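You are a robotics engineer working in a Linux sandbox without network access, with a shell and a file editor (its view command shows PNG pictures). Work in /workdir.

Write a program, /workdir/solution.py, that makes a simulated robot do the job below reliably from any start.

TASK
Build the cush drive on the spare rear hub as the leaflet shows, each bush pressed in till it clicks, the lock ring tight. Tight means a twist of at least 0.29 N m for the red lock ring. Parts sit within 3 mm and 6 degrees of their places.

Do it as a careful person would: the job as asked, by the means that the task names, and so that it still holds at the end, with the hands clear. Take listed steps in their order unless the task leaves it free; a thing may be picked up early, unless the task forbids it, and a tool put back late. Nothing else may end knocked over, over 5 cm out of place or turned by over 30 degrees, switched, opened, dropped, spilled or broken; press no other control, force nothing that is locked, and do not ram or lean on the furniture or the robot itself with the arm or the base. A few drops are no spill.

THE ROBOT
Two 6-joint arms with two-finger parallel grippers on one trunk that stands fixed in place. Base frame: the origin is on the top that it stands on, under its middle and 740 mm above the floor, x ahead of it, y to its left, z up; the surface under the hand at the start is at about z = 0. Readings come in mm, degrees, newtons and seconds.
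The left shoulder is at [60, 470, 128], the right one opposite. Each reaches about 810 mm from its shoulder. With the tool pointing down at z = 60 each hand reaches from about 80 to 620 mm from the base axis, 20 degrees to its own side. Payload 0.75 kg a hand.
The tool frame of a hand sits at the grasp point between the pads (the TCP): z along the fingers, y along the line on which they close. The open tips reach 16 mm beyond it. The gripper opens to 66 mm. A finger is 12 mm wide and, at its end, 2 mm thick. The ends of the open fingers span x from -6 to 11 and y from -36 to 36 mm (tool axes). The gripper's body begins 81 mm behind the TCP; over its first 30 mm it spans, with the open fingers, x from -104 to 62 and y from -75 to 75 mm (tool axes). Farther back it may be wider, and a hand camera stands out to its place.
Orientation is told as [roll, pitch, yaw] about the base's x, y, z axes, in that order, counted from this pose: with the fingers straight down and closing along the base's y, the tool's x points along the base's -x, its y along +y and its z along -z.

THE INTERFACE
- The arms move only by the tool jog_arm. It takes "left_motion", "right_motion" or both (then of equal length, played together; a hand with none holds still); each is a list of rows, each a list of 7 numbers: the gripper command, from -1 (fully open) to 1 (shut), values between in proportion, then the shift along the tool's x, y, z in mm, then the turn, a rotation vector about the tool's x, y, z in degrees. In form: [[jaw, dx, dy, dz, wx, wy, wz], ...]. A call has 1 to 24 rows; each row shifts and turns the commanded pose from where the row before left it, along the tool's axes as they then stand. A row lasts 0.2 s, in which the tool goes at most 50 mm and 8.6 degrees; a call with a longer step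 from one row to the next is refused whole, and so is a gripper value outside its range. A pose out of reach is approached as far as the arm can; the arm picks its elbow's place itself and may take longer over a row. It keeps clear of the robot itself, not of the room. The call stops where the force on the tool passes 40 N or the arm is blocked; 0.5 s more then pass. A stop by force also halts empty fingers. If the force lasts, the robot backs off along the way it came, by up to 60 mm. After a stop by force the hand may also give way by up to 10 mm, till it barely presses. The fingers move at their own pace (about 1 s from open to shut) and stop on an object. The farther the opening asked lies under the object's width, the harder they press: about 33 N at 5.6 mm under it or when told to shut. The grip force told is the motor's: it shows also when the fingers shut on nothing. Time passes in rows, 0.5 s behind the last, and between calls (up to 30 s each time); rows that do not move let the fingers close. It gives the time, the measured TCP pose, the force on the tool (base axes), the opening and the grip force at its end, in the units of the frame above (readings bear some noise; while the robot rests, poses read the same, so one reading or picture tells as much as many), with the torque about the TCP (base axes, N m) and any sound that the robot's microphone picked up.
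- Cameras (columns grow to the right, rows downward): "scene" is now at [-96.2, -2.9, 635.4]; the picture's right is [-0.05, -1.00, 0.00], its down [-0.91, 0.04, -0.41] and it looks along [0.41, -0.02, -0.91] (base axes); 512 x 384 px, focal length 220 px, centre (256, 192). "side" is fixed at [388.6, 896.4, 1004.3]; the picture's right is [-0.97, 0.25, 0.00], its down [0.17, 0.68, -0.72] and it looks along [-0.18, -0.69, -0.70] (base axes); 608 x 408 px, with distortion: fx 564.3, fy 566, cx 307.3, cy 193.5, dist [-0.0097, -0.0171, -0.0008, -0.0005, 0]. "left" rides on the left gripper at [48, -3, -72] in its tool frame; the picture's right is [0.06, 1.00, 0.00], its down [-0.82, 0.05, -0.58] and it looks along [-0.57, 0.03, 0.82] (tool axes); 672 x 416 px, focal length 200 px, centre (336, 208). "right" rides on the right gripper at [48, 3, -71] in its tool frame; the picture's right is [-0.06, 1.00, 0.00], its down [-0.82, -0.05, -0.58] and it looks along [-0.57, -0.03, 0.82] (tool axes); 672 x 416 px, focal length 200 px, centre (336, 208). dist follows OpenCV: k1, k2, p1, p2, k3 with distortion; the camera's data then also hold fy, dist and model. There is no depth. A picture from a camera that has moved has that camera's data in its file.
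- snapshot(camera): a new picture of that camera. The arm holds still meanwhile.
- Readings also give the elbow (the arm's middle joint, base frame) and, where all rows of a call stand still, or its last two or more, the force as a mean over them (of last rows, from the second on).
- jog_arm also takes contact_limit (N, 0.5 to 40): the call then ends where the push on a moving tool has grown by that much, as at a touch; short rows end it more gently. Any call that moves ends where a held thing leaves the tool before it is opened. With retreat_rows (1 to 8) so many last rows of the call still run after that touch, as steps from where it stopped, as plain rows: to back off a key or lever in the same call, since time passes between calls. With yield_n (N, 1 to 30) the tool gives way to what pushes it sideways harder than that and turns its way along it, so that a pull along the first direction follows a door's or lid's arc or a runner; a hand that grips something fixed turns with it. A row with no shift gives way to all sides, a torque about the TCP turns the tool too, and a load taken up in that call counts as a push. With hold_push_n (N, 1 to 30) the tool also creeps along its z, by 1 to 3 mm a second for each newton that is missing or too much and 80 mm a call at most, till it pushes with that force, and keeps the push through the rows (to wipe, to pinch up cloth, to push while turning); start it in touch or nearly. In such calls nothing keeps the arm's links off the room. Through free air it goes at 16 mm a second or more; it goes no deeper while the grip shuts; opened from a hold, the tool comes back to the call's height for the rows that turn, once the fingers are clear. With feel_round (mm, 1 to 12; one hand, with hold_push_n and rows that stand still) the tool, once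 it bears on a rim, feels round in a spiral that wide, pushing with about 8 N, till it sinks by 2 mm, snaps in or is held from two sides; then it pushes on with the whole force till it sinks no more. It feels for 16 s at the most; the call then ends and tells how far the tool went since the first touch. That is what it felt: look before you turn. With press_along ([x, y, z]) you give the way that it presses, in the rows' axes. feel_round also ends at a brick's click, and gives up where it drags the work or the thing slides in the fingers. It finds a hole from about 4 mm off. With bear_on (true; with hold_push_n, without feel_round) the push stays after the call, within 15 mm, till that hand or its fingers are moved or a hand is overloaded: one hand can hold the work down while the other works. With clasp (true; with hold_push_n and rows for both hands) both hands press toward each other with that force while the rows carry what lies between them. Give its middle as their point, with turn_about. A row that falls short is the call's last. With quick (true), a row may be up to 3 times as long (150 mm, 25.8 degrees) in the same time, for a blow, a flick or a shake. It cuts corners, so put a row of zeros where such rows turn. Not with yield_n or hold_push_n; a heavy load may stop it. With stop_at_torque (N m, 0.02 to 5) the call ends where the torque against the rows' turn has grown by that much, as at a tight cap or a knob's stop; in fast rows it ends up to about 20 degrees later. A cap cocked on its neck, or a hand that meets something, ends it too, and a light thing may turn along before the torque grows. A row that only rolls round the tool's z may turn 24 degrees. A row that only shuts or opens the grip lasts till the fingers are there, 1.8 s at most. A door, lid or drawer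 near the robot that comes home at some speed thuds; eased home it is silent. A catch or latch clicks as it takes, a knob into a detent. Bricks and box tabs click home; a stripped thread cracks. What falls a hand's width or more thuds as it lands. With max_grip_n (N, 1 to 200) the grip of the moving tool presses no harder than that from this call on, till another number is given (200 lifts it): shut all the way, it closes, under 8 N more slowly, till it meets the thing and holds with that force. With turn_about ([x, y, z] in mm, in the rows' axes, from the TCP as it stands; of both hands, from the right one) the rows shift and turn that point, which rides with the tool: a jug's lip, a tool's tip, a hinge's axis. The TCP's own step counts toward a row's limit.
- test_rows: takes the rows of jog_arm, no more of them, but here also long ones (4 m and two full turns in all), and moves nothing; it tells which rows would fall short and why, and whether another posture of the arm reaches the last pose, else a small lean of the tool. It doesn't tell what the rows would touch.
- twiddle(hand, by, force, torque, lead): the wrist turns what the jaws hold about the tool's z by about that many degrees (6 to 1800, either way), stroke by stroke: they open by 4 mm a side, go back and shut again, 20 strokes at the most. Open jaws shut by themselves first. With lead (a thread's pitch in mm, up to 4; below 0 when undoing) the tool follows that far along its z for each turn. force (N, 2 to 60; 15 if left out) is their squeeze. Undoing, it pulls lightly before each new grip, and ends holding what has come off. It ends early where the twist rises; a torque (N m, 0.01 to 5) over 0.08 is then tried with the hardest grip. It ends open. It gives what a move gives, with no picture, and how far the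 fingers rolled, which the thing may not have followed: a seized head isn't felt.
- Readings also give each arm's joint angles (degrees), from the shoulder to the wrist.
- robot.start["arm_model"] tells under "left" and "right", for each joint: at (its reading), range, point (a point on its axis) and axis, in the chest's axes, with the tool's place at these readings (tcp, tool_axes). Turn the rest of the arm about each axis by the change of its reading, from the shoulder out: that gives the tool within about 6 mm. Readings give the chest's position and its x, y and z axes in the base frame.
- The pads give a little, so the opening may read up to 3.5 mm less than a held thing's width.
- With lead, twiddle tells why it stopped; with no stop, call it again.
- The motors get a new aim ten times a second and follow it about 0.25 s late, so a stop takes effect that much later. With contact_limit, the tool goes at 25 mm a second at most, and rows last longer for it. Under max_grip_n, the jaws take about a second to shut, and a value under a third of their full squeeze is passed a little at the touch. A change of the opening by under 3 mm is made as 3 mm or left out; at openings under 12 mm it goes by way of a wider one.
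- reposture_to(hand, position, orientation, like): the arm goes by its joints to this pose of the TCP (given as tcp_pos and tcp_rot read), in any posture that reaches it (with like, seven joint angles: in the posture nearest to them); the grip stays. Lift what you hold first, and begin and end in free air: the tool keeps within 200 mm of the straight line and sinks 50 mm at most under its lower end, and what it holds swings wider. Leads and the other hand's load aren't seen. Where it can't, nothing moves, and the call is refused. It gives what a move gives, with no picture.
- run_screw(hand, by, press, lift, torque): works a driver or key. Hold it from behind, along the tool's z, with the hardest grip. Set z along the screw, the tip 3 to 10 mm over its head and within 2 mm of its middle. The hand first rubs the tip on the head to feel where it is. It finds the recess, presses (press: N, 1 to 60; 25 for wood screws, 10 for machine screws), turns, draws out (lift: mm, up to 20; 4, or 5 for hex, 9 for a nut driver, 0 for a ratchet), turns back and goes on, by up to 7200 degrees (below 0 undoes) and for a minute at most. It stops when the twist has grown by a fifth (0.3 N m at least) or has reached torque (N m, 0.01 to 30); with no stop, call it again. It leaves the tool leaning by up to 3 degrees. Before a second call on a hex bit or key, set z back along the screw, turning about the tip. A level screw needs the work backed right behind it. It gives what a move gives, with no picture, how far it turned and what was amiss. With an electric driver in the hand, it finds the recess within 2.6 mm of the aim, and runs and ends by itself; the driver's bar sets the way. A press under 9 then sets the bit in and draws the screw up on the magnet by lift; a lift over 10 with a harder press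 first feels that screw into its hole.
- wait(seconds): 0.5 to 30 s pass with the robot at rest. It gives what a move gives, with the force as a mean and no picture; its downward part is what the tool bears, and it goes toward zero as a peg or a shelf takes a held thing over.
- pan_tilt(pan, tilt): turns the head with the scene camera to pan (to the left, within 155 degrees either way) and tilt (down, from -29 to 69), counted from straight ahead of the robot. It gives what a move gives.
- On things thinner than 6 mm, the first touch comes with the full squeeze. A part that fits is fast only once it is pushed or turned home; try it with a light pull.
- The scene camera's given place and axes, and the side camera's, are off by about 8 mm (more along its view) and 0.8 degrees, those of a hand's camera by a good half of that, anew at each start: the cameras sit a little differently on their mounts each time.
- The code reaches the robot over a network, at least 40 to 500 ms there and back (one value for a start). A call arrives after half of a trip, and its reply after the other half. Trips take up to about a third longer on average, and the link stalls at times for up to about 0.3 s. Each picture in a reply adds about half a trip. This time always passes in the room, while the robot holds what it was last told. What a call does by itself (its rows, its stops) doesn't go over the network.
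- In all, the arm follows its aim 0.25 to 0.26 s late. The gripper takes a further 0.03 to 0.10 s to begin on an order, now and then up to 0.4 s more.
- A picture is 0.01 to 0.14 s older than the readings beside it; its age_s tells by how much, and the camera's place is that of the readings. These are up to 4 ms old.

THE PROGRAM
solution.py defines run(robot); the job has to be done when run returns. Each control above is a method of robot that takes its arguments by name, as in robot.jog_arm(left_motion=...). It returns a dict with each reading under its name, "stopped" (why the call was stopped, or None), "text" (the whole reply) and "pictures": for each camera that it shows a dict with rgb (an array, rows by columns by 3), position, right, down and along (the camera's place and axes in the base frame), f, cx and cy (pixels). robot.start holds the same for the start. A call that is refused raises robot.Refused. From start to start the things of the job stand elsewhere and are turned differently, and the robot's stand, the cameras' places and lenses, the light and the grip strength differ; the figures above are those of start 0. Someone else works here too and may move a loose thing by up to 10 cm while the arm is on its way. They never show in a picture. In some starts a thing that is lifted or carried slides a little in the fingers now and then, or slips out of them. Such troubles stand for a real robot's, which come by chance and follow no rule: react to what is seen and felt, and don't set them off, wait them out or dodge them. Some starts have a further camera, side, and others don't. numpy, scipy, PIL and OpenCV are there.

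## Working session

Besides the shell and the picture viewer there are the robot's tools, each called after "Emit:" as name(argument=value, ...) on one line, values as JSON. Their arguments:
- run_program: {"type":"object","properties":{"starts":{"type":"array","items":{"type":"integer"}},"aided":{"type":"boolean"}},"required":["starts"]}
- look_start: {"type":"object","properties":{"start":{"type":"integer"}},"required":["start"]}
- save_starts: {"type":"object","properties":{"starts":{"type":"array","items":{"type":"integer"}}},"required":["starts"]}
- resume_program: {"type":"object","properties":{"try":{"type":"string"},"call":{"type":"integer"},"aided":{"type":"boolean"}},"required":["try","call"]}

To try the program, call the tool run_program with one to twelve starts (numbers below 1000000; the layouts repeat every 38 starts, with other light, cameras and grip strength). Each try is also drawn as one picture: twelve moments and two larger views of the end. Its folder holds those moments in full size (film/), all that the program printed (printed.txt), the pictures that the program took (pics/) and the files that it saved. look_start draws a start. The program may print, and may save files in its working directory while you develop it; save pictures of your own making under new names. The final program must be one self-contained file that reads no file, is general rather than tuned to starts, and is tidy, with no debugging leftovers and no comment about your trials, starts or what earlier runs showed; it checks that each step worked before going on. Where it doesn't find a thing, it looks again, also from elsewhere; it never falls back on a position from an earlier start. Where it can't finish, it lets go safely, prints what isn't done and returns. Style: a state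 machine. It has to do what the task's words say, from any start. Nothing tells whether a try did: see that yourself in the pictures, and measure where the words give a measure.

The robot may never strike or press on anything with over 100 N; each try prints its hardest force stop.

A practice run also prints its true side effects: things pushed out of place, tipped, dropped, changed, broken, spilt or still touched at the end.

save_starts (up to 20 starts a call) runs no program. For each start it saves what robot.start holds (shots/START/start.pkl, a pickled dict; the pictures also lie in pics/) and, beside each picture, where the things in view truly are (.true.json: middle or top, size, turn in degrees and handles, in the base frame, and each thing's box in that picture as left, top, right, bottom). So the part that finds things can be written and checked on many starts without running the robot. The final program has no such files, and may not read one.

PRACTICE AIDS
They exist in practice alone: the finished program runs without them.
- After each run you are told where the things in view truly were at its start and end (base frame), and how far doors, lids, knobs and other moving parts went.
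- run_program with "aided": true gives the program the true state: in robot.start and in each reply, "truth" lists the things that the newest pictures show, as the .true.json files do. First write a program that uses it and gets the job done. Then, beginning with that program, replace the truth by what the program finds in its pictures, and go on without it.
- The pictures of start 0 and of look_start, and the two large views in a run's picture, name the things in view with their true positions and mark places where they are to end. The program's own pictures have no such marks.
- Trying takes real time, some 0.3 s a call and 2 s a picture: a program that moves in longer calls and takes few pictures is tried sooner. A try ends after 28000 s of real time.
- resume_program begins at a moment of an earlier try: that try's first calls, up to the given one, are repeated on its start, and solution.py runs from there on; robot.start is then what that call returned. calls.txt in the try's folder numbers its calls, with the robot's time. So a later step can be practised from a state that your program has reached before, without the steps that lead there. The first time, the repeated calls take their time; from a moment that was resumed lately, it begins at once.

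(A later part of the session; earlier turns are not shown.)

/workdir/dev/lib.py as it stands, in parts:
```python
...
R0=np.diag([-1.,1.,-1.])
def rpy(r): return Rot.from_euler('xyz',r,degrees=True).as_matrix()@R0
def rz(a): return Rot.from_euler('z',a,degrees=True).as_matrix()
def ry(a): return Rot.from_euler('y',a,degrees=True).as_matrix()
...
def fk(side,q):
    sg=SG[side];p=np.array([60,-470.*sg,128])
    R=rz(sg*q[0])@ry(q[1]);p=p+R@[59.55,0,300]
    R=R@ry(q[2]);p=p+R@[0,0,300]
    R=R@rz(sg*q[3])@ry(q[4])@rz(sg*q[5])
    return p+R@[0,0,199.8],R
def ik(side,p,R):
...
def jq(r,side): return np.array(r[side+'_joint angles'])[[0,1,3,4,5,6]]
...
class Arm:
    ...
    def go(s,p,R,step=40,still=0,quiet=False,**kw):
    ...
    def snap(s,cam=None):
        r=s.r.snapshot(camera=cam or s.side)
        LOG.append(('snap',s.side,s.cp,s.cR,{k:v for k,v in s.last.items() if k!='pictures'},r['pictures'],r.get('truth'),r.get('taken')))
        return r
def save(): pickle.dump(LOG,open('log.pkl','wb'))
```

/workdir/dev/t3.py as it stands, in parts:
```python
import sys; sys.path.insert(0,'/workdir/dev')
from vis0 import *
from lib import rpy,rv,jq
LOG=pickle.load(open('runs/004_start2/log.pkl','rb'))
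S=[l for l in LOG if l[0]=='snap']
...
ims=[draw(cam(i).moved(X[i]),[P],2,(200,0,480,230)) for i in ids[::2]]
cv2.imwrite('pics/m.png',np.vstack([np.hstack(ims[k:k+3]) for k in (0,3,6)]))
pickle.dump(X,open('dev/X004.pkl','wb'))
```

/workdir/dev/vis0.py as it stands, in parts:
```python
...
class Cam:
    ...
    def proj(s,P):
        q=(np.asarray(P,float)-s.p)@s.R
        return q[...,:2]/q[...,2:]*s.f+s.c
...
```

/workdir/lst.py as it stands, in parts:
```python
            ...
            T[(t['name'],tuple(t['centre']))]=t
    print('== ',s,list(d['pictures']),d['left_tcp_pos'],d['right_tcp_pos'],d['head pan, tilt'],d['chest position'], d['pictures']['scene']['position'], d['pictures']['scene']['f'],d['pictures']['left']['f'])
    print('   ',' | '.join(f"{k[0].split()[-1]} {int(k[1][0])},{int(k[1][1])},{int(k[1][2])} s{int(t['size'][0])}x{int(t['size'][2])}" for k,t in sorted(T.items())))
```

Emit:
run_program(starts=[2])

```text
start 2: the program ran to its end; ended at 132 s after 148 calls; force stops 0; side effects: none; picture: runs/005_start2/film.png
truly, at the start (base frame, mm): blue inner spacer middle [80.0, 73.0, 6.0], turned 12.0 degrees; five-pin drive flange middle [399.0, 189.0, 24.0], turned 153.0 degrees; quick-change sprocket middle [340.0, -277.0, 23.0], turned -90.0 degrees; black axle collar middle [185.0, -137.0, 10.0], turned 124.0 degrees; orange cush bush middle [254.0, 302.0, 14.0], turned 14.0 degrees; orange cush bush middle [205.0, 205.0, 14.0], turned 179.0 degrees; orange cush bush middle [366.0, 324.0, 14.0], turned 58.0 degrees; orange cush bush middle [114.0, 8.0, 14.0], turned 60.0 degrees; orange cush bush middle [488.0, 50.0, 14.0], turned 106.0 degrees; red lock ring middle [474.0, -58.0, 7.0], turned 145.0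 degrees; steel drip pan middle [473.0, -494.0, 10.0], turned -91.0 degrees; awning hub grease tin middle [528.0, -501.0, 34.0], turned -91.0 degrees; black sprocket rest middle [340.0, -277.0, 10.0], turned -100.0 degrees; awning contact spray can middle [648.0, -498.0, 107.0], turned -91.0 degrees; cush drive leaflet middle [643.0, 19.0, 133.0], turned -89.0 degrees; steel drip pan middle [494.0, 465.0, 10.0], turned -91.0 degrees
truly, at the end (base frame, mm): blue inner spacer middle [80.0, 73.0, 6.0], turned 12.0 degrees; five-pin drive flange middle [399.0, 189.0, 24.0], turned 153.0 degrees; quick-change sprocket middle [340.0, -277.0, 23.0], turned -90.0 degrees; black axle collar middle [185.0, -137.0, 10.0], turned 124.0 degrees; orange cush bush middle [254.0, 302.0, 14.0], turned 14.0 degrees; orange cush bush middle [205.0, 205.0, 14.0], turned 179.0 degrees; orange cush bush middle [366.0, 324.0, 14.0], turned 58.0 degrees; orange cush bush middle [114.0, 8.0, 14.0], turned 60.0 degrees; orange cush bush middle [488.0, 50.0, 14.0], turned 106.0 degrees; red lock ring middle [474.0, -58.0, 7.0], turned 145.0 degrees; black sprocket rest middle [340.0, -277.0, 10.0], turned -100.0 degrees; cush drive leaflet middle [643.0, 19.0, 133.0], turned -89.0 degrees; steel drip pan middle [494.0, 465.0, 10.0], turned -91.0 degrees
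.14 -0.68  1.65  0.35] [-3.8, -7.3, -2.9]
0.90 [ 0.11  0.58 -0.21 -0.57  1.26  0.33] [0.4, -0.6, 1.2]
0.60 [ 0.12  0.6  -0.24 -0.57  1.27  0.33] [-4.6, -8.7, -2.8]
0.30 [ 0.11  0.56 -0.21 -0.51  0.97  0.33] [-2.5, -4.8, -0.4]
0.00 [ 0.08  0.49 -0.08 -0.58  0.41  0.31] [-1.0, -2.3, 0.2]
-0.30 [ 0.21  0.56 -0.19 -0.58  0.46  0.44] [-5.1, -9.0, -1.5]
-0.60 [ 0.24  0.63 -0.59 -0.56  0.34  0.46] [-5.5, -10.1, -2.9]
-0.90 [ 0.24  0.64 -0.61 -0.49 -0.19  0.46] [-0.8, -0.3, 2.1]
-1.20 [ 0.24  0.64 -0.61 -0.49 -0.19  0.46] [-2.3, -4.2, 0.2]
-1.50 [ 0.24  0.6  -0.6  -0.58 -1.01  0.46] [1.1, 2.6, 3.0]
-1.80 [ 0.24  0.62 -0.63 -0.58 -1.    0.47] [0.1, -0.6, 1.2]
-1.50 [ 0.23  0.57 -0.55 -0.53 -1.12  0.45] [1.8, 5.0, 2.9]
-1.20 [ 0.24  0.6  -0.57 -0.67 -1.08  0.47] [1.4, 2.5, 2.2]
-0.90 [ 0.25  0.67 -0.67 -0.59 -0.78  0.48] [-0.8, -2.6, -0.8]
-0.60 [ 0.22  0.63 -0.6  -0.57 -0.24  0.45] [-2.3, -3.4, -0.9]
-0.30 [ 0.22  0.6  -0.55 -0.57 -0.26  0.45] [-0.6, 1.3, 1.5]
0.00 [ 0.19  0.64 -0.61 -0.6   0.44  0.41] [-3.8, -6.9, -2.9]
joint 5
0.25 [ 0.17  0.65 -0.62 -0.57  0.57  0.39] [-6.4, -7.6, -3.3]
0.50 [ 0.17  0.65 -0.62 -0.57  0.57  0.39] [-5.5, -9.5, -2.4]
0.75 [ 0.19  0.59 -0.53 -0.6   0.41  0.51] [-0.8, -0.5, 1.3]
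1.00 [ 0.19  0.59 -0.53 -0.6   0.41  0.51] [-0.5, -0.6, 2.1]
1.25 [ 0.18  0.63 -0.59 -0.6   0.44  1.2 ] [-0.7, 0.4, 1.4]
1.50 [ 0.18  0.65 -0.63 -0.6   0.45  1.31] [0.3, 1.2, 2.0]
1.25 [ 0.18  0.65 -0.63 -0.6   0.45  1.31] [1.3, 1.9, 2.1]
1.00 [ 0.17  0.59 -0.43 -0.59  0.1   1.4 ] [2.3, 3.8, 2.5]
0.75 [ 0.2   0.62 -0.49 -0.73  0.15  1.14] [-0.8, -2.0, 0.0]
0.50 [ 0.2   0.62 -0.49 -0.73  0.15  1.14] [-1.2, -1.5, -0.4]
0.25 [ 0.14  0.64 -0.49 -0.57  0.46  0.56] [-4.7, -8.2, -1.7]
0.00 [ 0.16  0.6  -0.43 -0.61  0.29  0.19] [1.8, 2.4, 3.0]
-0.25 [ 0.16  0.67 -0.5  -0.64  0.16  0.19] [2.6, 4.4, 3.1]
-0.50 [ 0.12  0.68 -0.52 -0.65  0.17  0.05] [-2.8, -4.7, -1.0]
-0.75 [ 0.12  0.68 -0.52 -0.65  0.17  0.05] [-2.9, -4.4, -1.3]
-1.00 [ 0.15  0.6  -0.42 -0.58  0.42 -0.83] [-2.4, -4.3, -0.9]
-1.25 [ 0.16  0.59 -0.41 -0.61  0.27 -0.81] [0.4, 1.2, 2.6]
-1.50 [ 0.14  0.58 -0.38 -0.57  0.16 -1.24] [0.9, 2.6, 3.5]
-1.25 [ 0.17  0.62 -0.25 -0.62  0.08 -1.2 ] [2.5, 4.9, 3.8]
-1.00 [ 0.17  0.67 -0.33 -0.72  0.29 -0.7 ] [-2.5, -4.5, 0.8]
-0.75 [ 0.17  0.67 -0.33 -0.72  0.29 -0.7 ] [-0.6, -2.1, 0.5]
-0.50 [ 0.17  0.67 -0.34 -0.71  0.29 -0.3 ] [-1.0, -2.2, -0.3]
-0.25 [ 0.17  0.67 -0.34 -0.71  0.29 -0.3 ] [-2.0, -2.0, 0.5]
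0.00 [ 0.17  0.68 -0.35 -0.71  0.3   0.1 ] [2.1, 3.5, 2.7]
```

```bash
cd /workdir; d=$(ls -d runs/*_start2 | tail -1); echo $d; sed 's/  */ /g' $d/printed.txt | cut -c1-120 | awk 'NR<=4 || /joint/ || NR%2==0'
```

```text
runs/005_start2
r [ 300. -200. 200.] err [-0.1 -1.3 -0.2] dq [ 0.12 0.34 -0.36 -0.45 0.83 0.06] F [-5.3, -5.9, -3.5] None 2.2
r [300. -50. 160.] err [ 4.5 -2.9 -2.5] dq [-0.45 0.41 -0.18 -0.44 0.32 -0.53] F [-5.5, -9.9, -3.3] None 3.7
r [300. -50. 160.] err [ 4.8 -1.4 -2.9] dq [-0.39 0.74 -0.64 -0.44 0.46 -0.38] F [-5.3, -10.1, -3.8] None 5.5
r [300. -50. 160.] err [ 4.8 -1.4 -2.9] dq [-0.39 0.74 -0.64 -0.44 0.46 -0.38] F [-5.5, -10.3, -4.3] None 7.4
joint 0
0.15 [-0.22 0.68 -0.54 -0.44 0.42 -0.2 ] [-3.7, -6.6, -2.6]
0.45 [ 0.19 0.69 -0.6 -0.43 0.47 0.01] [0.8, -0.7, 1.1]
0.75 [ 0.64 0.7 -0.58 -0.43 0.44 0.06] [1.9, 3.2, 2.7]
0.75 [ 0.82 0.63 -0.44 -0.56 0.18 0.14] [-1.9, -5.1, -0.6]
0.45 [ 0.82 0.62 -0.45 -0.56 0.2 0.14] [-2.5, -5.3, -1.3]
0.15 [ 0.59 0.75 -0.64 -0.69 0.3 0.22] [-1.5, -3.9, 0.1]
-0.15 [ 0.22 0.66 -0.48 -0.61 0.28 0.15] [0.8, 4.1, 3.2]
-0.45 [-0.11 0.69 -0.47 -0.61 0.24 0.12] [1.2, 3.7, 1.8]
-0.75 [-0.4 0.69 -0.41 -0.66 0.27 0.23] [3.2, 6.0, 3.5]
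-0.75 [-0.62 0.66 -0.17 -0.66 0.06 0.21] [1.0, 0.8, 1.8]
-0.45 [-0.57 0.72 -0.23 -0.62 0.19 0.16] [3.4, 5.5, 3.4]
-0.15 [-0.2 0.71 -0.22 -0.62 0.2 0.13] [3.3, 4.8, 1.8]
joint 1
0.80 [-0.02 0.81 -0.18 -0.58 0.19 0.01] [-2.7, -4.9, 2.9]
1.60 [-0.06 0.88 -0.31 -0.5 0.3 -0.03] [-5.5, -11.8, 5.0]
2.40 [-0.1 0.93 -0.38 -0.41 0.36 0.01] [-2.9, -7.2, 13.8]
1.60 [-0.11 1.08 -0.64 -0.37 0.61 -0.09] [-4.7, -11.6, 8.6]
0.80 [-0.1 1.08 -0.62 -0.38 0.59 -0.19] [-0.4, -3.3, 10.4]
0.00 [-0.08 1.12 -0.68 -0.43 0.7 -0.17] [-1.9, -5.6, 1.3]
-0.80 [-0.07 1.11 -0.66 -0.43 0.69 -0.15] [0.1, 0.2, 2.9]
-1.60 [-0.04 1.03 -0.53 -0.5 0.37 0.08] [0.5, 0.2, -3.0]
-2.40 [ 0.04 0.37 -0.39 -0.6 0.26 0.16] [2.3, 3.9, -1.3]
-1.60 [ 0.04 0.36 -0.4 -0.55 0.18 0.26] [4.7, 7.7, 1.7]
-0.80 [ 0.05 0.37 0.05 -0.56 -0.05 0.28] [4.3, 7.4, 3.0]
0.00 [ 0.03 0.41 -0.03 -0.52 0.13 0.25] [-0.7, -1.2, 0.8]
joint 2
0.40 [ 0.03 0.38 0.02 -0.61 0.06 0.26] [-1.0, -2.3, 0.5]
1.20 [-0.01 0.45 0.28 -0.63 0.18 0.22] [1.2, 2.0, 3.8]
2.00 [-0.03 0.38 0.52 -0.59 0.14 0.3 ] [6.3, 8.3, 14.5]
2.00 [-0.03 0.38 0.52 -0.59 0.14 0.3 ] [4.0, 4.2, 10.4]
1.20 [-0.03 0.4 0.48 -0.59 0.16 0.3 ] [-1.7, -4.5, 4.5]
0.40 [ 0.05 0.41 0.36 -0.64 0.36 0.28] [-4.8, -10.0, -3.4]
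-0.40 [ 0.04 0.48 -0.25 -0.58 0.59 0.27] [-2.7, -5.3, -1.2]
-1.20 [ 0.12 0.46 -0.95 -0.62 0.37 0.35] [-2.8, -6.1, -1.6]
-2.00 [ 0.14 0.52 -2.08 -0.49 0.59 0.35] [-4.2, -7.8, -2.4]
-2.00 [ 0.14 0.5 -2.39 -0.64 0.39 0.34] [-2.2, -2.6, -0.4]
-1.20 [ 0.14 0.54 -2.05 -0.61 0.36 0.34] [2.0, 2.8, 3.4]
-0.40 [ 0.13 0.54 -0.91 -0.62 0.25 0.35] [2.5, 4.2, 3.8]
joint 3
0.50 [ 0.13 0.54 -0.48 -0.51 0.22 0.35] [2.6, 3.6, 3.4]
1.00 [0.14 0.56 0. 0.19 0.12 0.33] [-5.5, -9.0, -3.9]
1.50 [ 0.14 0.59 -0.31 0.77 0.39 0.3 ] [-1.4, -5.1, -1.6]
1.00 [ 0.15 0.53 -0.22 0.74 0.22 0.32] [0.6, 1.5, 2.0]
0.50 [ 0.07 0.55 -0.3 0.15 0.29 0.26] [-1.4, -2.5, 0.5]
0.00 [ 0.15 0.52 -0.21 -0.38 0.16 0.37] [-0.1, -2.4, 0.4]
-0.50 [ 0.15 0.61 -0.39 -0.88 0.32 0.39] [-0.6, -1.9, 1.1]
-1.00 [ 0.14 0.56 -0.31 -1.46 0.31 0.31] [-3.0, -4.5, -1.2]
-1.50 [ 0.16 0.57 -0.34 -2.05 0.34 0.37] [-1.9, -1.9, 1.7]
-1.00 [ 0.12 0.51 -0.24 -1.77 0.22 0.31] [-3.2, -4.3, -1.3]
-0.50 [ 0.13 0.54 -0.27 -1.46 0.28 0.4 ] [-1.9, -4.0, -1.2]
0.00 [ 0.14 0.52 -0.23 -0.88 0.24 0.38] [-0.9, -3.1, -0.3]
joint 4
0.30 [ 0.15 0.51 -0.19 -0.88 0.22 0.39] [1.9, 3.2, 2.6]
0.90 [ 0.08 0.48 -0.1 -0.73 0.7 0.31] [0.5, 0.9, 0.2]
1.50 [ 0.14 0.55 -0.16 -0.76 1.37 0.36] [-1.8, -5.2, -1.3]
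1.50 [ 0.13 0.5 -0.11 -0.68 1.64 0.35] [-4.3, -6.3, -2.4]
0.90 [ 0.11 0.58 -0.21 -0.57 1.26 0.33] [0.4, -0.6, 1.2]
0.30 [ 0.11 0.56 -0.21 -0.51 0.97 0.33] [-2.5, -4.8, -0.4]
-0.30 [ 0.21 0.56 -0.19 -0.58 0.46 0.44] [-5.1, -9.0, -1.5]
-0.90 [ 0.24 0.64 -0.61 -0.49 -0.19 0.46] [-0.8, -0.3, 2.1]
-1.50 [ 0.24 0.6 -0.6 -0.58 -1.01 0.46] [1.1, 2.6, 3.0]
-1.50 [ 0.23 0.57 -0.55 -0.53 -1.12 0.45] [1.8, 5.0, 2.9]
-0.90 [ 0.25 0.67 -0.67 -0.59 -0.78 0.48] [-0.8, -2.6, -0.8]
-0.30 [ 0.22 0.6 -0.55 -0.57 -0.26 0.45] [-0.6, 1.3, 1.5]
joint 5
0.50 [ 0.17 0.65 -0.62 -0.57 0.57 0.39] [-5.5, -9.5, -2.4]
1.00 [ 0.19 0.59 -0.53 -0.6 0.41 0.51] [-0.5, -0.6, 2.1]
1.50 [ 0.18 0.65 -0.63 -0.6 0.45 1.31] [0.3, 1.2, 2.0]
1.00 [ 0.17 0.59 -0.43 -0.59 0.1 1.4 ] [2.3, 3.8, 2.5]
0.50 [ 0.2 0.62 -0.49 -0.73 0.15 1.14] [-1.2, -1.5, -0.4]
0.00 [ 0.16 0.6 -0.43 -0.61 0.29 0.19] [1.8, 2.4, 3.0]
-0.50 [ 0.12 0.68 -0.52 -0.65 0.17 0.05] [-2.8, -4.7, -1.0]
-1.00 [ 0.15 0.6 -0.42 -0.58 0.42 -0.83] [-2.4, -4.3, -0.9]
-1.50 [ 0.14 0.58 -0.38 -0.57 0.16 -1.24] [0.9, 2.6, 3.5]
-1.00 [ 0.17 0.67 -0.33 -0.72 0.29 -0.7 ] [-2.5, -4.5, 0.8]
-0.50 [ 0.17 0.67 -0.34 -0.71 0.29 -0.3 ] [-1.0, -2.2, -0.3]
0.00 [ 0.17 0.68 -0.35 -0.71 0.3 0.1 ] [2.1, 3.5, 2.7]
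```

```bash
cd /workdir; cat > solution.py <<'E'
import sys; sys.path.insert(0,'/workdir/dev')
from lib import *
def run(robot):
    L=Arm(robot,'left');A=Arm(robot,'right')
    R=rpy([0,0,0])
    A.go([380,-300,200],R)
    p0=np.array([420,-130,150.])
    A.go(p0,R)
    q0=ik('right',p0,R)
    for j,st in ((1,.5),(2,.5),(4,.4),(0,.2)):
        q=q0.copy()
        for d in [1]*8+[-1]*16+[1]*8:
            q[j]+=d*st
            p,Q=fk('right',q)
            A.go(p,Q,quiet=True)
    rng=np.random.default_rng(0)
    for i in range(40):
        A.go(p0+rng.uniform(-30,30,3),R,quiet=True,step=rng.choice([5,15,40]))
    save()
E
cat > dev/t4.py <<'E'
import sys; sys.path.insert(0,'/workdir/dev')
from lib import *
import matplotlib; matplotlib.use('Agg'); import matplotlib.pyplot as plt
LOG=pickle.load(open(sys.argv[1]+'/log.pkl','rb'))[2:]
C=np.array([ik('right',l[2],l[3]) for l in LOG]);M=np.array([ik('right',np.array(l[4]['right_tcp_pos']),rpy(l[4]['right_tcp_rot'])) for l in LOG])
J=np.array([jq(l[4],'right') for l in LOG])
fig,ax=plt.subplots(6,2,figsize=(15,11))
for j in range(6):
    ax[j,0].plot(C[:128,j],'k.-');ax[j,0].plot(M[:128,j],'r.-');ax[j,0].plot(J[:128,j],'g.');ax[j,0].grid()
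    ax[j,1].plot(C[128:,j]-M[127:-1,j],M[128:,j]-C[128:,j],'.');ax[j,1].grid()
plt.tight_layout();plt.savefig('pics/m.png',dpi=90)
E
```

```text
(no output)
```

Emit:
run_program(starts=[2])

```text
start 2: the program ran to its end; ended at 179 s after 170 calls; force stops 0; side effects: none; picture: runs/006_start2/film.png
truly, at the start (base frame, mm): blue inner spacer middle [80.0, 73.0, 6.0], turned 12.0 degrees; five-pin drive flange middle [399.0, 189.0, 24.0], turned 153.0 degrees; quick-change sprocket middle [340.0, -277.0, 23.0], turned -90.0 degrees; black axle collar middle [185.0, -137.0, 10.0], turned 124.0 degrees; orange cush bush middle [254.0, 302.0, 14.0], turned 14.0 degrees; orange cush bush middle [205.0, 205.0, 14.0], turned 179.0 degrees; orange cush bush middle [366.0, 324.0, 14.0], turned 58.0 degrees; orange cush bush middle [114.0, 8.0, 14.0], turned 60.0 degrees; orange cush bush middle [488.0, 50.0, 14.0], turned 106.0 degrees; red lock ring middle [474.0, -58.0, 7.0], turned 145.0 degrees; steel drip pan middle [473.0, -494.0, 10.0], turned -91.0 degrees; awning hub grease tin middle [528.0, -501.0, 34.0], turned -91.0 degrees; black sprocket rest middle [340.0, -277.0, 10.0], turned -100.0 degrees; awning contact spray can middle [648.0, -498.0, 107.0], turned -91.0 degrees; cush drive leaflet middle [643.0, 19.0, 133.0], turned -89.0 degrees; steel drip pan middle [494.0, 465.0, 10.0], turned -91.0 degrees
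truly, at the end (base frame, mm): blue inner spacer middle [80.0, 73.0, 6.0], turned 12.0 degrees; five-pin drive flange middle [399.0, 189.0, 24.0], turned 153.0 degrees; quick-change sprocket middle [340.0, -277.0, 23.0], turned -90.0 degrees; black axle collar middle [185.0, -137.0, 10.0], turned 124.0 degrees; orange cush bush middle [254.0, 302.0, 14.0], turned 14.0 degrees; orange cush bush middle [205.0, 205.0, 14.0], turned 179.0 degrees; orange cush bush middle [366.0, 324.0, 14.0], turned 58.0 degrees; orange cush bush middle [114.0, 8.0, 14.0], turned 60.0 degrees; orange cush bush middle [488.0, 50.0, 14.0], turned 106.0 degrees; red lock ring middle [474.0, -58.0, 7.0], turned 145.0 degrees; black sprocket rest middle [340.0, -277.0, 10.0], turned -100.0 degrees; cush drive leaflet middle [643.0, 19.0, 133.0], turned -89.0 degrees; steel drip pan middle [473.0, -494.0, 10.0], turned -91.0 degrees; awning hub grease tin middle [528.0, -501.0, 34.0], turned -91.0 degrees; steel drip pan middle [494.0, 465.0, 10.0], turned -91.0 degrees
r [ 380. -300.  200.] err [-2.7 -0.6  2.4] dq [ 0.28 -0.21 -0.2  -0.3   0.91  0.21] F [-6.9, -4.0, -3.5] None 1.8
r [ 420. -130.  150.] err [ 2.5 -2.6 -3.8] dq [-0.24  0.27  0.28 -0.44 -0.28 -0.52] F [-8.5, -8.2, -3.2] None 3.5
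```

```bash
cd /workdir; d=$(ls -d runs/*_start2 | tail -1); python3 dev/t4.py $d
```

```text
Traceback (most recent call last):
  File "/workdir/dev/t4.py", line 3, in <module>
    import matplotlib; matplotlib.use('Agg'); import matplotlib.pyplot as plt
    ^^^^^^^^^^^^^^^^^
ModuleNotFoundError: No module named 'matplotlib'
```

```bash
cd /workdir; cat > dev/plot.py <<'E'
import cv2,numpy as np
COL={'k':(0,0,0),'r':(0,0,255),'g':(0,160,0),'b':(255,0,0),'m':(200,0,200),'c':(200,200,0)}
def panel(series,w=700,h=170,title=''):
    im=np.full((h,w,3),255,np.uint8)
    xs=np.concatenate([np.asarray(s[0],float) for s in series]);ys=np.concatenate([np.asarray(s[1],float) for s in series])
    x0,x1,y0,y1=np.nanmin(xs),np.nanmax(xs),np.nanmin(ys),np.nanmax(ys)
    x1+=1e-6;y1+=1e-6
    X=lambda x:int(45+(x-x0)/(x1-x0)*(w-55));Y=lambda y:int(h-18-(y-y0)/(y1-y0)*(h-28))
    def ticks(a,b,n):
        st=10**np.floor(np.log10((b-a)/n));st*=min([m for m in (1,2,5,10) if (b-a)/st/m<=n]+[10]);return np.arange(np.ceil(a/st)*st,b,st)
    for t in ticks(y0,y1,7):
        cv2.line(im,(45,Y(t)),(w,Y(t)),(220,220,220));cv2.putText(im,'%g'%round(t,4),(2,Y(t)+4),0,.35,(0,0,0))
    for t in ticks(x0,x1,12):
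        cv2.line(im,(X(t),0),(X(t),h-18),(220,220,220));cv2.putText(im,'%g'%round(t,4),(X(t)-8,h-5),0,.35,(0,0,0))
    for x,y,st in series:
        pts=[(X(a),Y(b)) for a,b in zip(x,y) if np.isfinite(a) and np.isfinite(b)]
        if '-' in st: cv2.polylines(im,[np.array(pts)],False,COL[st[0]],1,cv2.LINE_AA)
        if '.' in st:
            for p in pts: cv2.circle(im,p,2,COL[st[0]],-1)
    cv2.putText(im,title,(50,12),0,.45,(120,0,0))
    return im
def grid(ps,cols,out='pics/m.png'):
    while len(ps)%cols: ps.append(ps[0]*0)
    cv2.imwrite(out,np.vstack([np.hstack(ps[i:i+cols]) for i in range(0,len(ps),cols)]))
E
cat > dev/t4.py <<'E'
import sys; sys.path.insert(0,'/workdir/dev')
from lib import *
from plot import *
LOG=pickle.load(open(sys.argv[1]+'/log.pkl','rb'))[2:]
C=np.array([ik('right',l[2],l[3]) for l in LOG]);M=np.array([ik('right',np.array(l[4]['right_tcp_pos']),rpy(l[4]['right_tcp_rot'])) for l in LOG])
J=np.array([jq(l[4],'right') for l in LOG])
ps=[];t=np.arange(128)
for j in range(6):
    ps.append(panel([(t,C[:128,j],'k.-'),(t,M[:128,j],'r.-'),(t,J[:128,j],'g.')],title=f'J{j+1}',w=900))
    ps.append(panel([(C[128:,j]-M[127:-1,j],M[128:,j]-C[128:,j],'b.')],w=500))
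grid(ps,2)
E
python3 dev/t4.py runs/006_start2
```

```text
(no output)
```

View /workdir/pics/m.png

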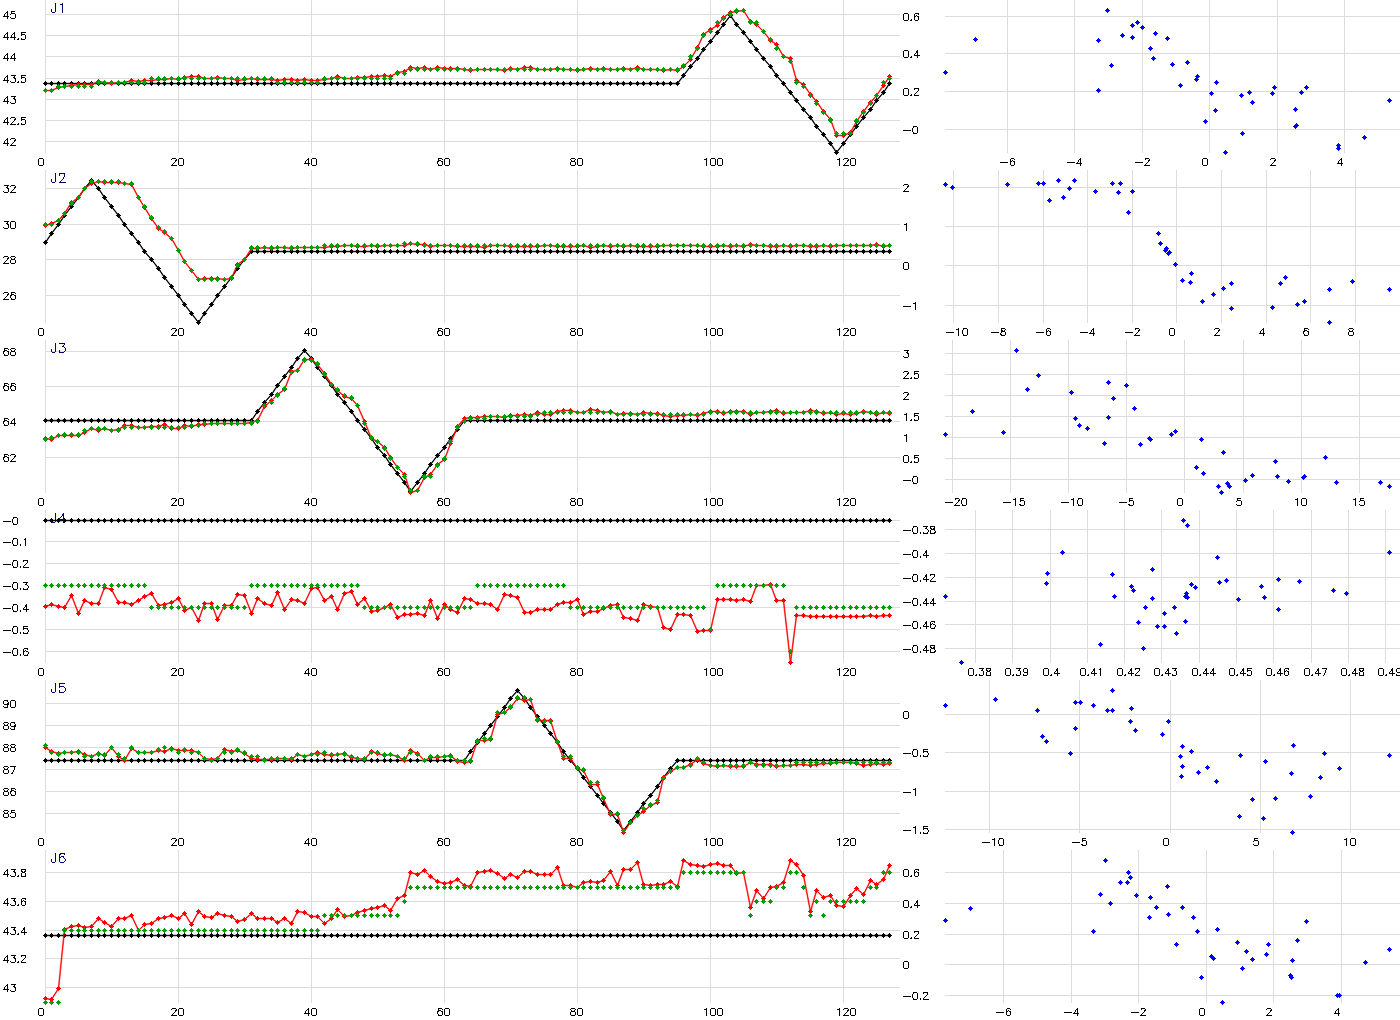

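```bash
cd /workdir; cat >> dev/vis0.py <<'E'
def topview(cam,z,x0,x1,y0,y1,res):
    X,Y=np.meshgrid(np.arange(x0,x1,res),np.arange(y0,y1,res),indexing='ij')
    uv=cam.proj(np.stack([X,Y,np.full(X.shape,float(z))],-1)).astype(np.float32)
    return cv2.remap(cam.rgb,uv[...,0],uv[...,1],cv2.INTER_CUBIC)
def hub_coarse(cam,z=75.):
    res=2.;T=topview(cam,z,50,600,-350,350,res).astype(np.float32).mean(2)
    X,Y=np.meshgrid(np.arange(-76,77,res),np.arange(-76,77,res),indexing='ij');r=np.hypot(X,Y)
    best=None
    for yaw in range(-36,36,4):
        t=(r<68).astype(np.float32)
        for k in range(5):
            a=np.radians(yaw+72*k);t[np.hypot(X-46*np.cos(a),Y-46*np.sin(a))<15]=0
        t=cv2.GaussianBlur(t,(0,0),1)
        m=(r<74).astype(np.float32)
        s=np.nan_to_num(cv2.matchTemplate(T,t,cv2.TM_CCOEFF_NORMED,mask=m),posinf=0,neginf=0)
        i=np.unravel_index(s.argmax(),s.shape)
        if best is None or s[i]>best[0]: best=(float(s[i]),50+76+i[0]*res,-350+76+i[1]*res,yaw)
    return best
E
cat > dev/t5.py <<'E'
import sys; sys.path.insert(0,'/workdir/dev')
from vis0 import *
for s in range(28):
    d=pickle.load(open(f'shots/{s}/start.pkl','rb'))
    b=hub_coarse(Cam(d['pictures']['scene']))
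    print(s,'%.2f %d %d %d'%b,'L %.0f R %.0f'%(np.hypot(b[1]-60,b[2]-470),np.hypot(b[1]-60,b[2]+470)))
E
python3 dev/t5.py
```

```text
0 0.80 284 16 0 L 506 R 535
1 0.77 274 -34 -8 L 548 R 486
2 0.71 290 -18 0 L 539 R 507
3 0.77 276 -22 -4 L 537 R 497
4 0.71 272 -58 4 L 569 R 463
5 0.66 260 -50 0 L 557 R 465
6 0.72 288 -4 0 L 526 R 519
7 0.80 294 16 -4 L 511 R 539
8 0.74 284 66 -4 L 462 R 581
9 0.74 276 -8 -8 L 525 R 510
10 0.79 254 -46 0 L 551 R 466
11 0.73 270 32 0 L 486 R 544
12 0.77 276 18 0 L 501 R 534
13 0.79 272 32 4 L 487 R 545
14 0.79 238 -70 4 L 569 R 438
15 0.76 258 48 0 L 466 R 555
16 0.74 286 64 -8 L 465 R 580
17 0.77 294 -64 4 L 583 R 469
18 0.75 272 -82 -4 L 591 R 442
19 0.70 264 -26 -4 L 536 R 489
20 0.77 284 68 -4 L 460 R 583
21 0.74 262 36 4 L 479 R 545
22 0.79 278 8 0 L 511 R 525
23 0.77 238 -16 0 L 518 R 488
24 0.76 276 -4 -4 L 521 R 514
25 0.68 234 -20 0 L 520 R 482
26 0.69 286 70 8 L 459 R 585
27 0.76 294 12 4 L 514 R 536
```

```bash
cd /workdir; cat > solution.py <<'E'
import sys; sys.path.insert(0,'/workdir/dev')
from lib import *
from vis0 import *
def ok(side,p,R):
    q=ik(side,p,R)
    return q is not None and q[2]>38 and q[4]<118 and abs(q[5])<160 and q[1]<65 and abs(q[3])<30
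def run(robot):
    A={'left':Arm(robot,'left'),'right':Arm(robot,'right')}
    b=hub_coarse(Cam(robot.start['pictures']['scene']));h=np.array([b[1],b[2],75.])
    LOG.append(('hub',b))
    park={'left':[280,420,260],'right':[280,-420,260]}
    for s in A: A[s].go(park[s],rpy([0,0,0]))
    rng=np.random.default_rng(1)
    for s,a in A.items():
        n=0;P=[]
        while len(P)<26:
            r=rng.choice([15,15,60,120,180,230]);th=rng.uniform(0,2*np.pi)
            z=rng.uniform(190,240) if r<150 else rng.uniform(110,200)
            p=h+[r*np.cos(th),r*np.sin(th),0];p[2]=z
            yaw=(np.degrees(th)+360)%360-180+rng.uniform(-8,8) if r>20 else rng.uniform(-170,170)
            R=rz(yaw)@ry(rng.uniform(-10,10) if r<100 else -rng.uniform(10,30))@R0
            if not ok(s,p,R) or p[0]>400 or np.hypot(p[0],p[1])<170: continue
            P.append((ik(s,p,R)[5],p,R))
        for _,p,R in sorted(P,key=lambda t:t[0]):
            q0=ik(s,a.cp,a.cR);q1=ik(s,p,R)
            up=a.cp.copy();up[2]=max(up[2],195)
            up2=p.copy();up2[2]=max(up2[2],195)
            if not(ok(s,up,a.cR) and ok(s,up2,R)): continue
            if up[2]>a.cp[2]: a.go(up,a.cR,quiet=True)
            q0=ik(s,a.cp,a.cR);q1=ik(s,up2,R)
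            if abs(q1[5]-q0[5])>90: a.go(*fk(s,(q0+q1)/2+[0,-2,0,0,0,0]),quiet=True)
            a.go(up2,R,quiet=True)
            a.go(p,R,still=2);a.snap()
        up=a.cp.copy();up[2]=max(up[2],195);a.go(up,a.cR,quiet=True)
        q0=ik(s,a.cp,a.cR);q1=ik(s,np.array(park[s]),rpy([0,0,0]))
        a.go(*fk(s,(q0+q1)/2));a.go(park[s],rpy([0,0,0]))
    save()
E
```

```text
(no output)
```

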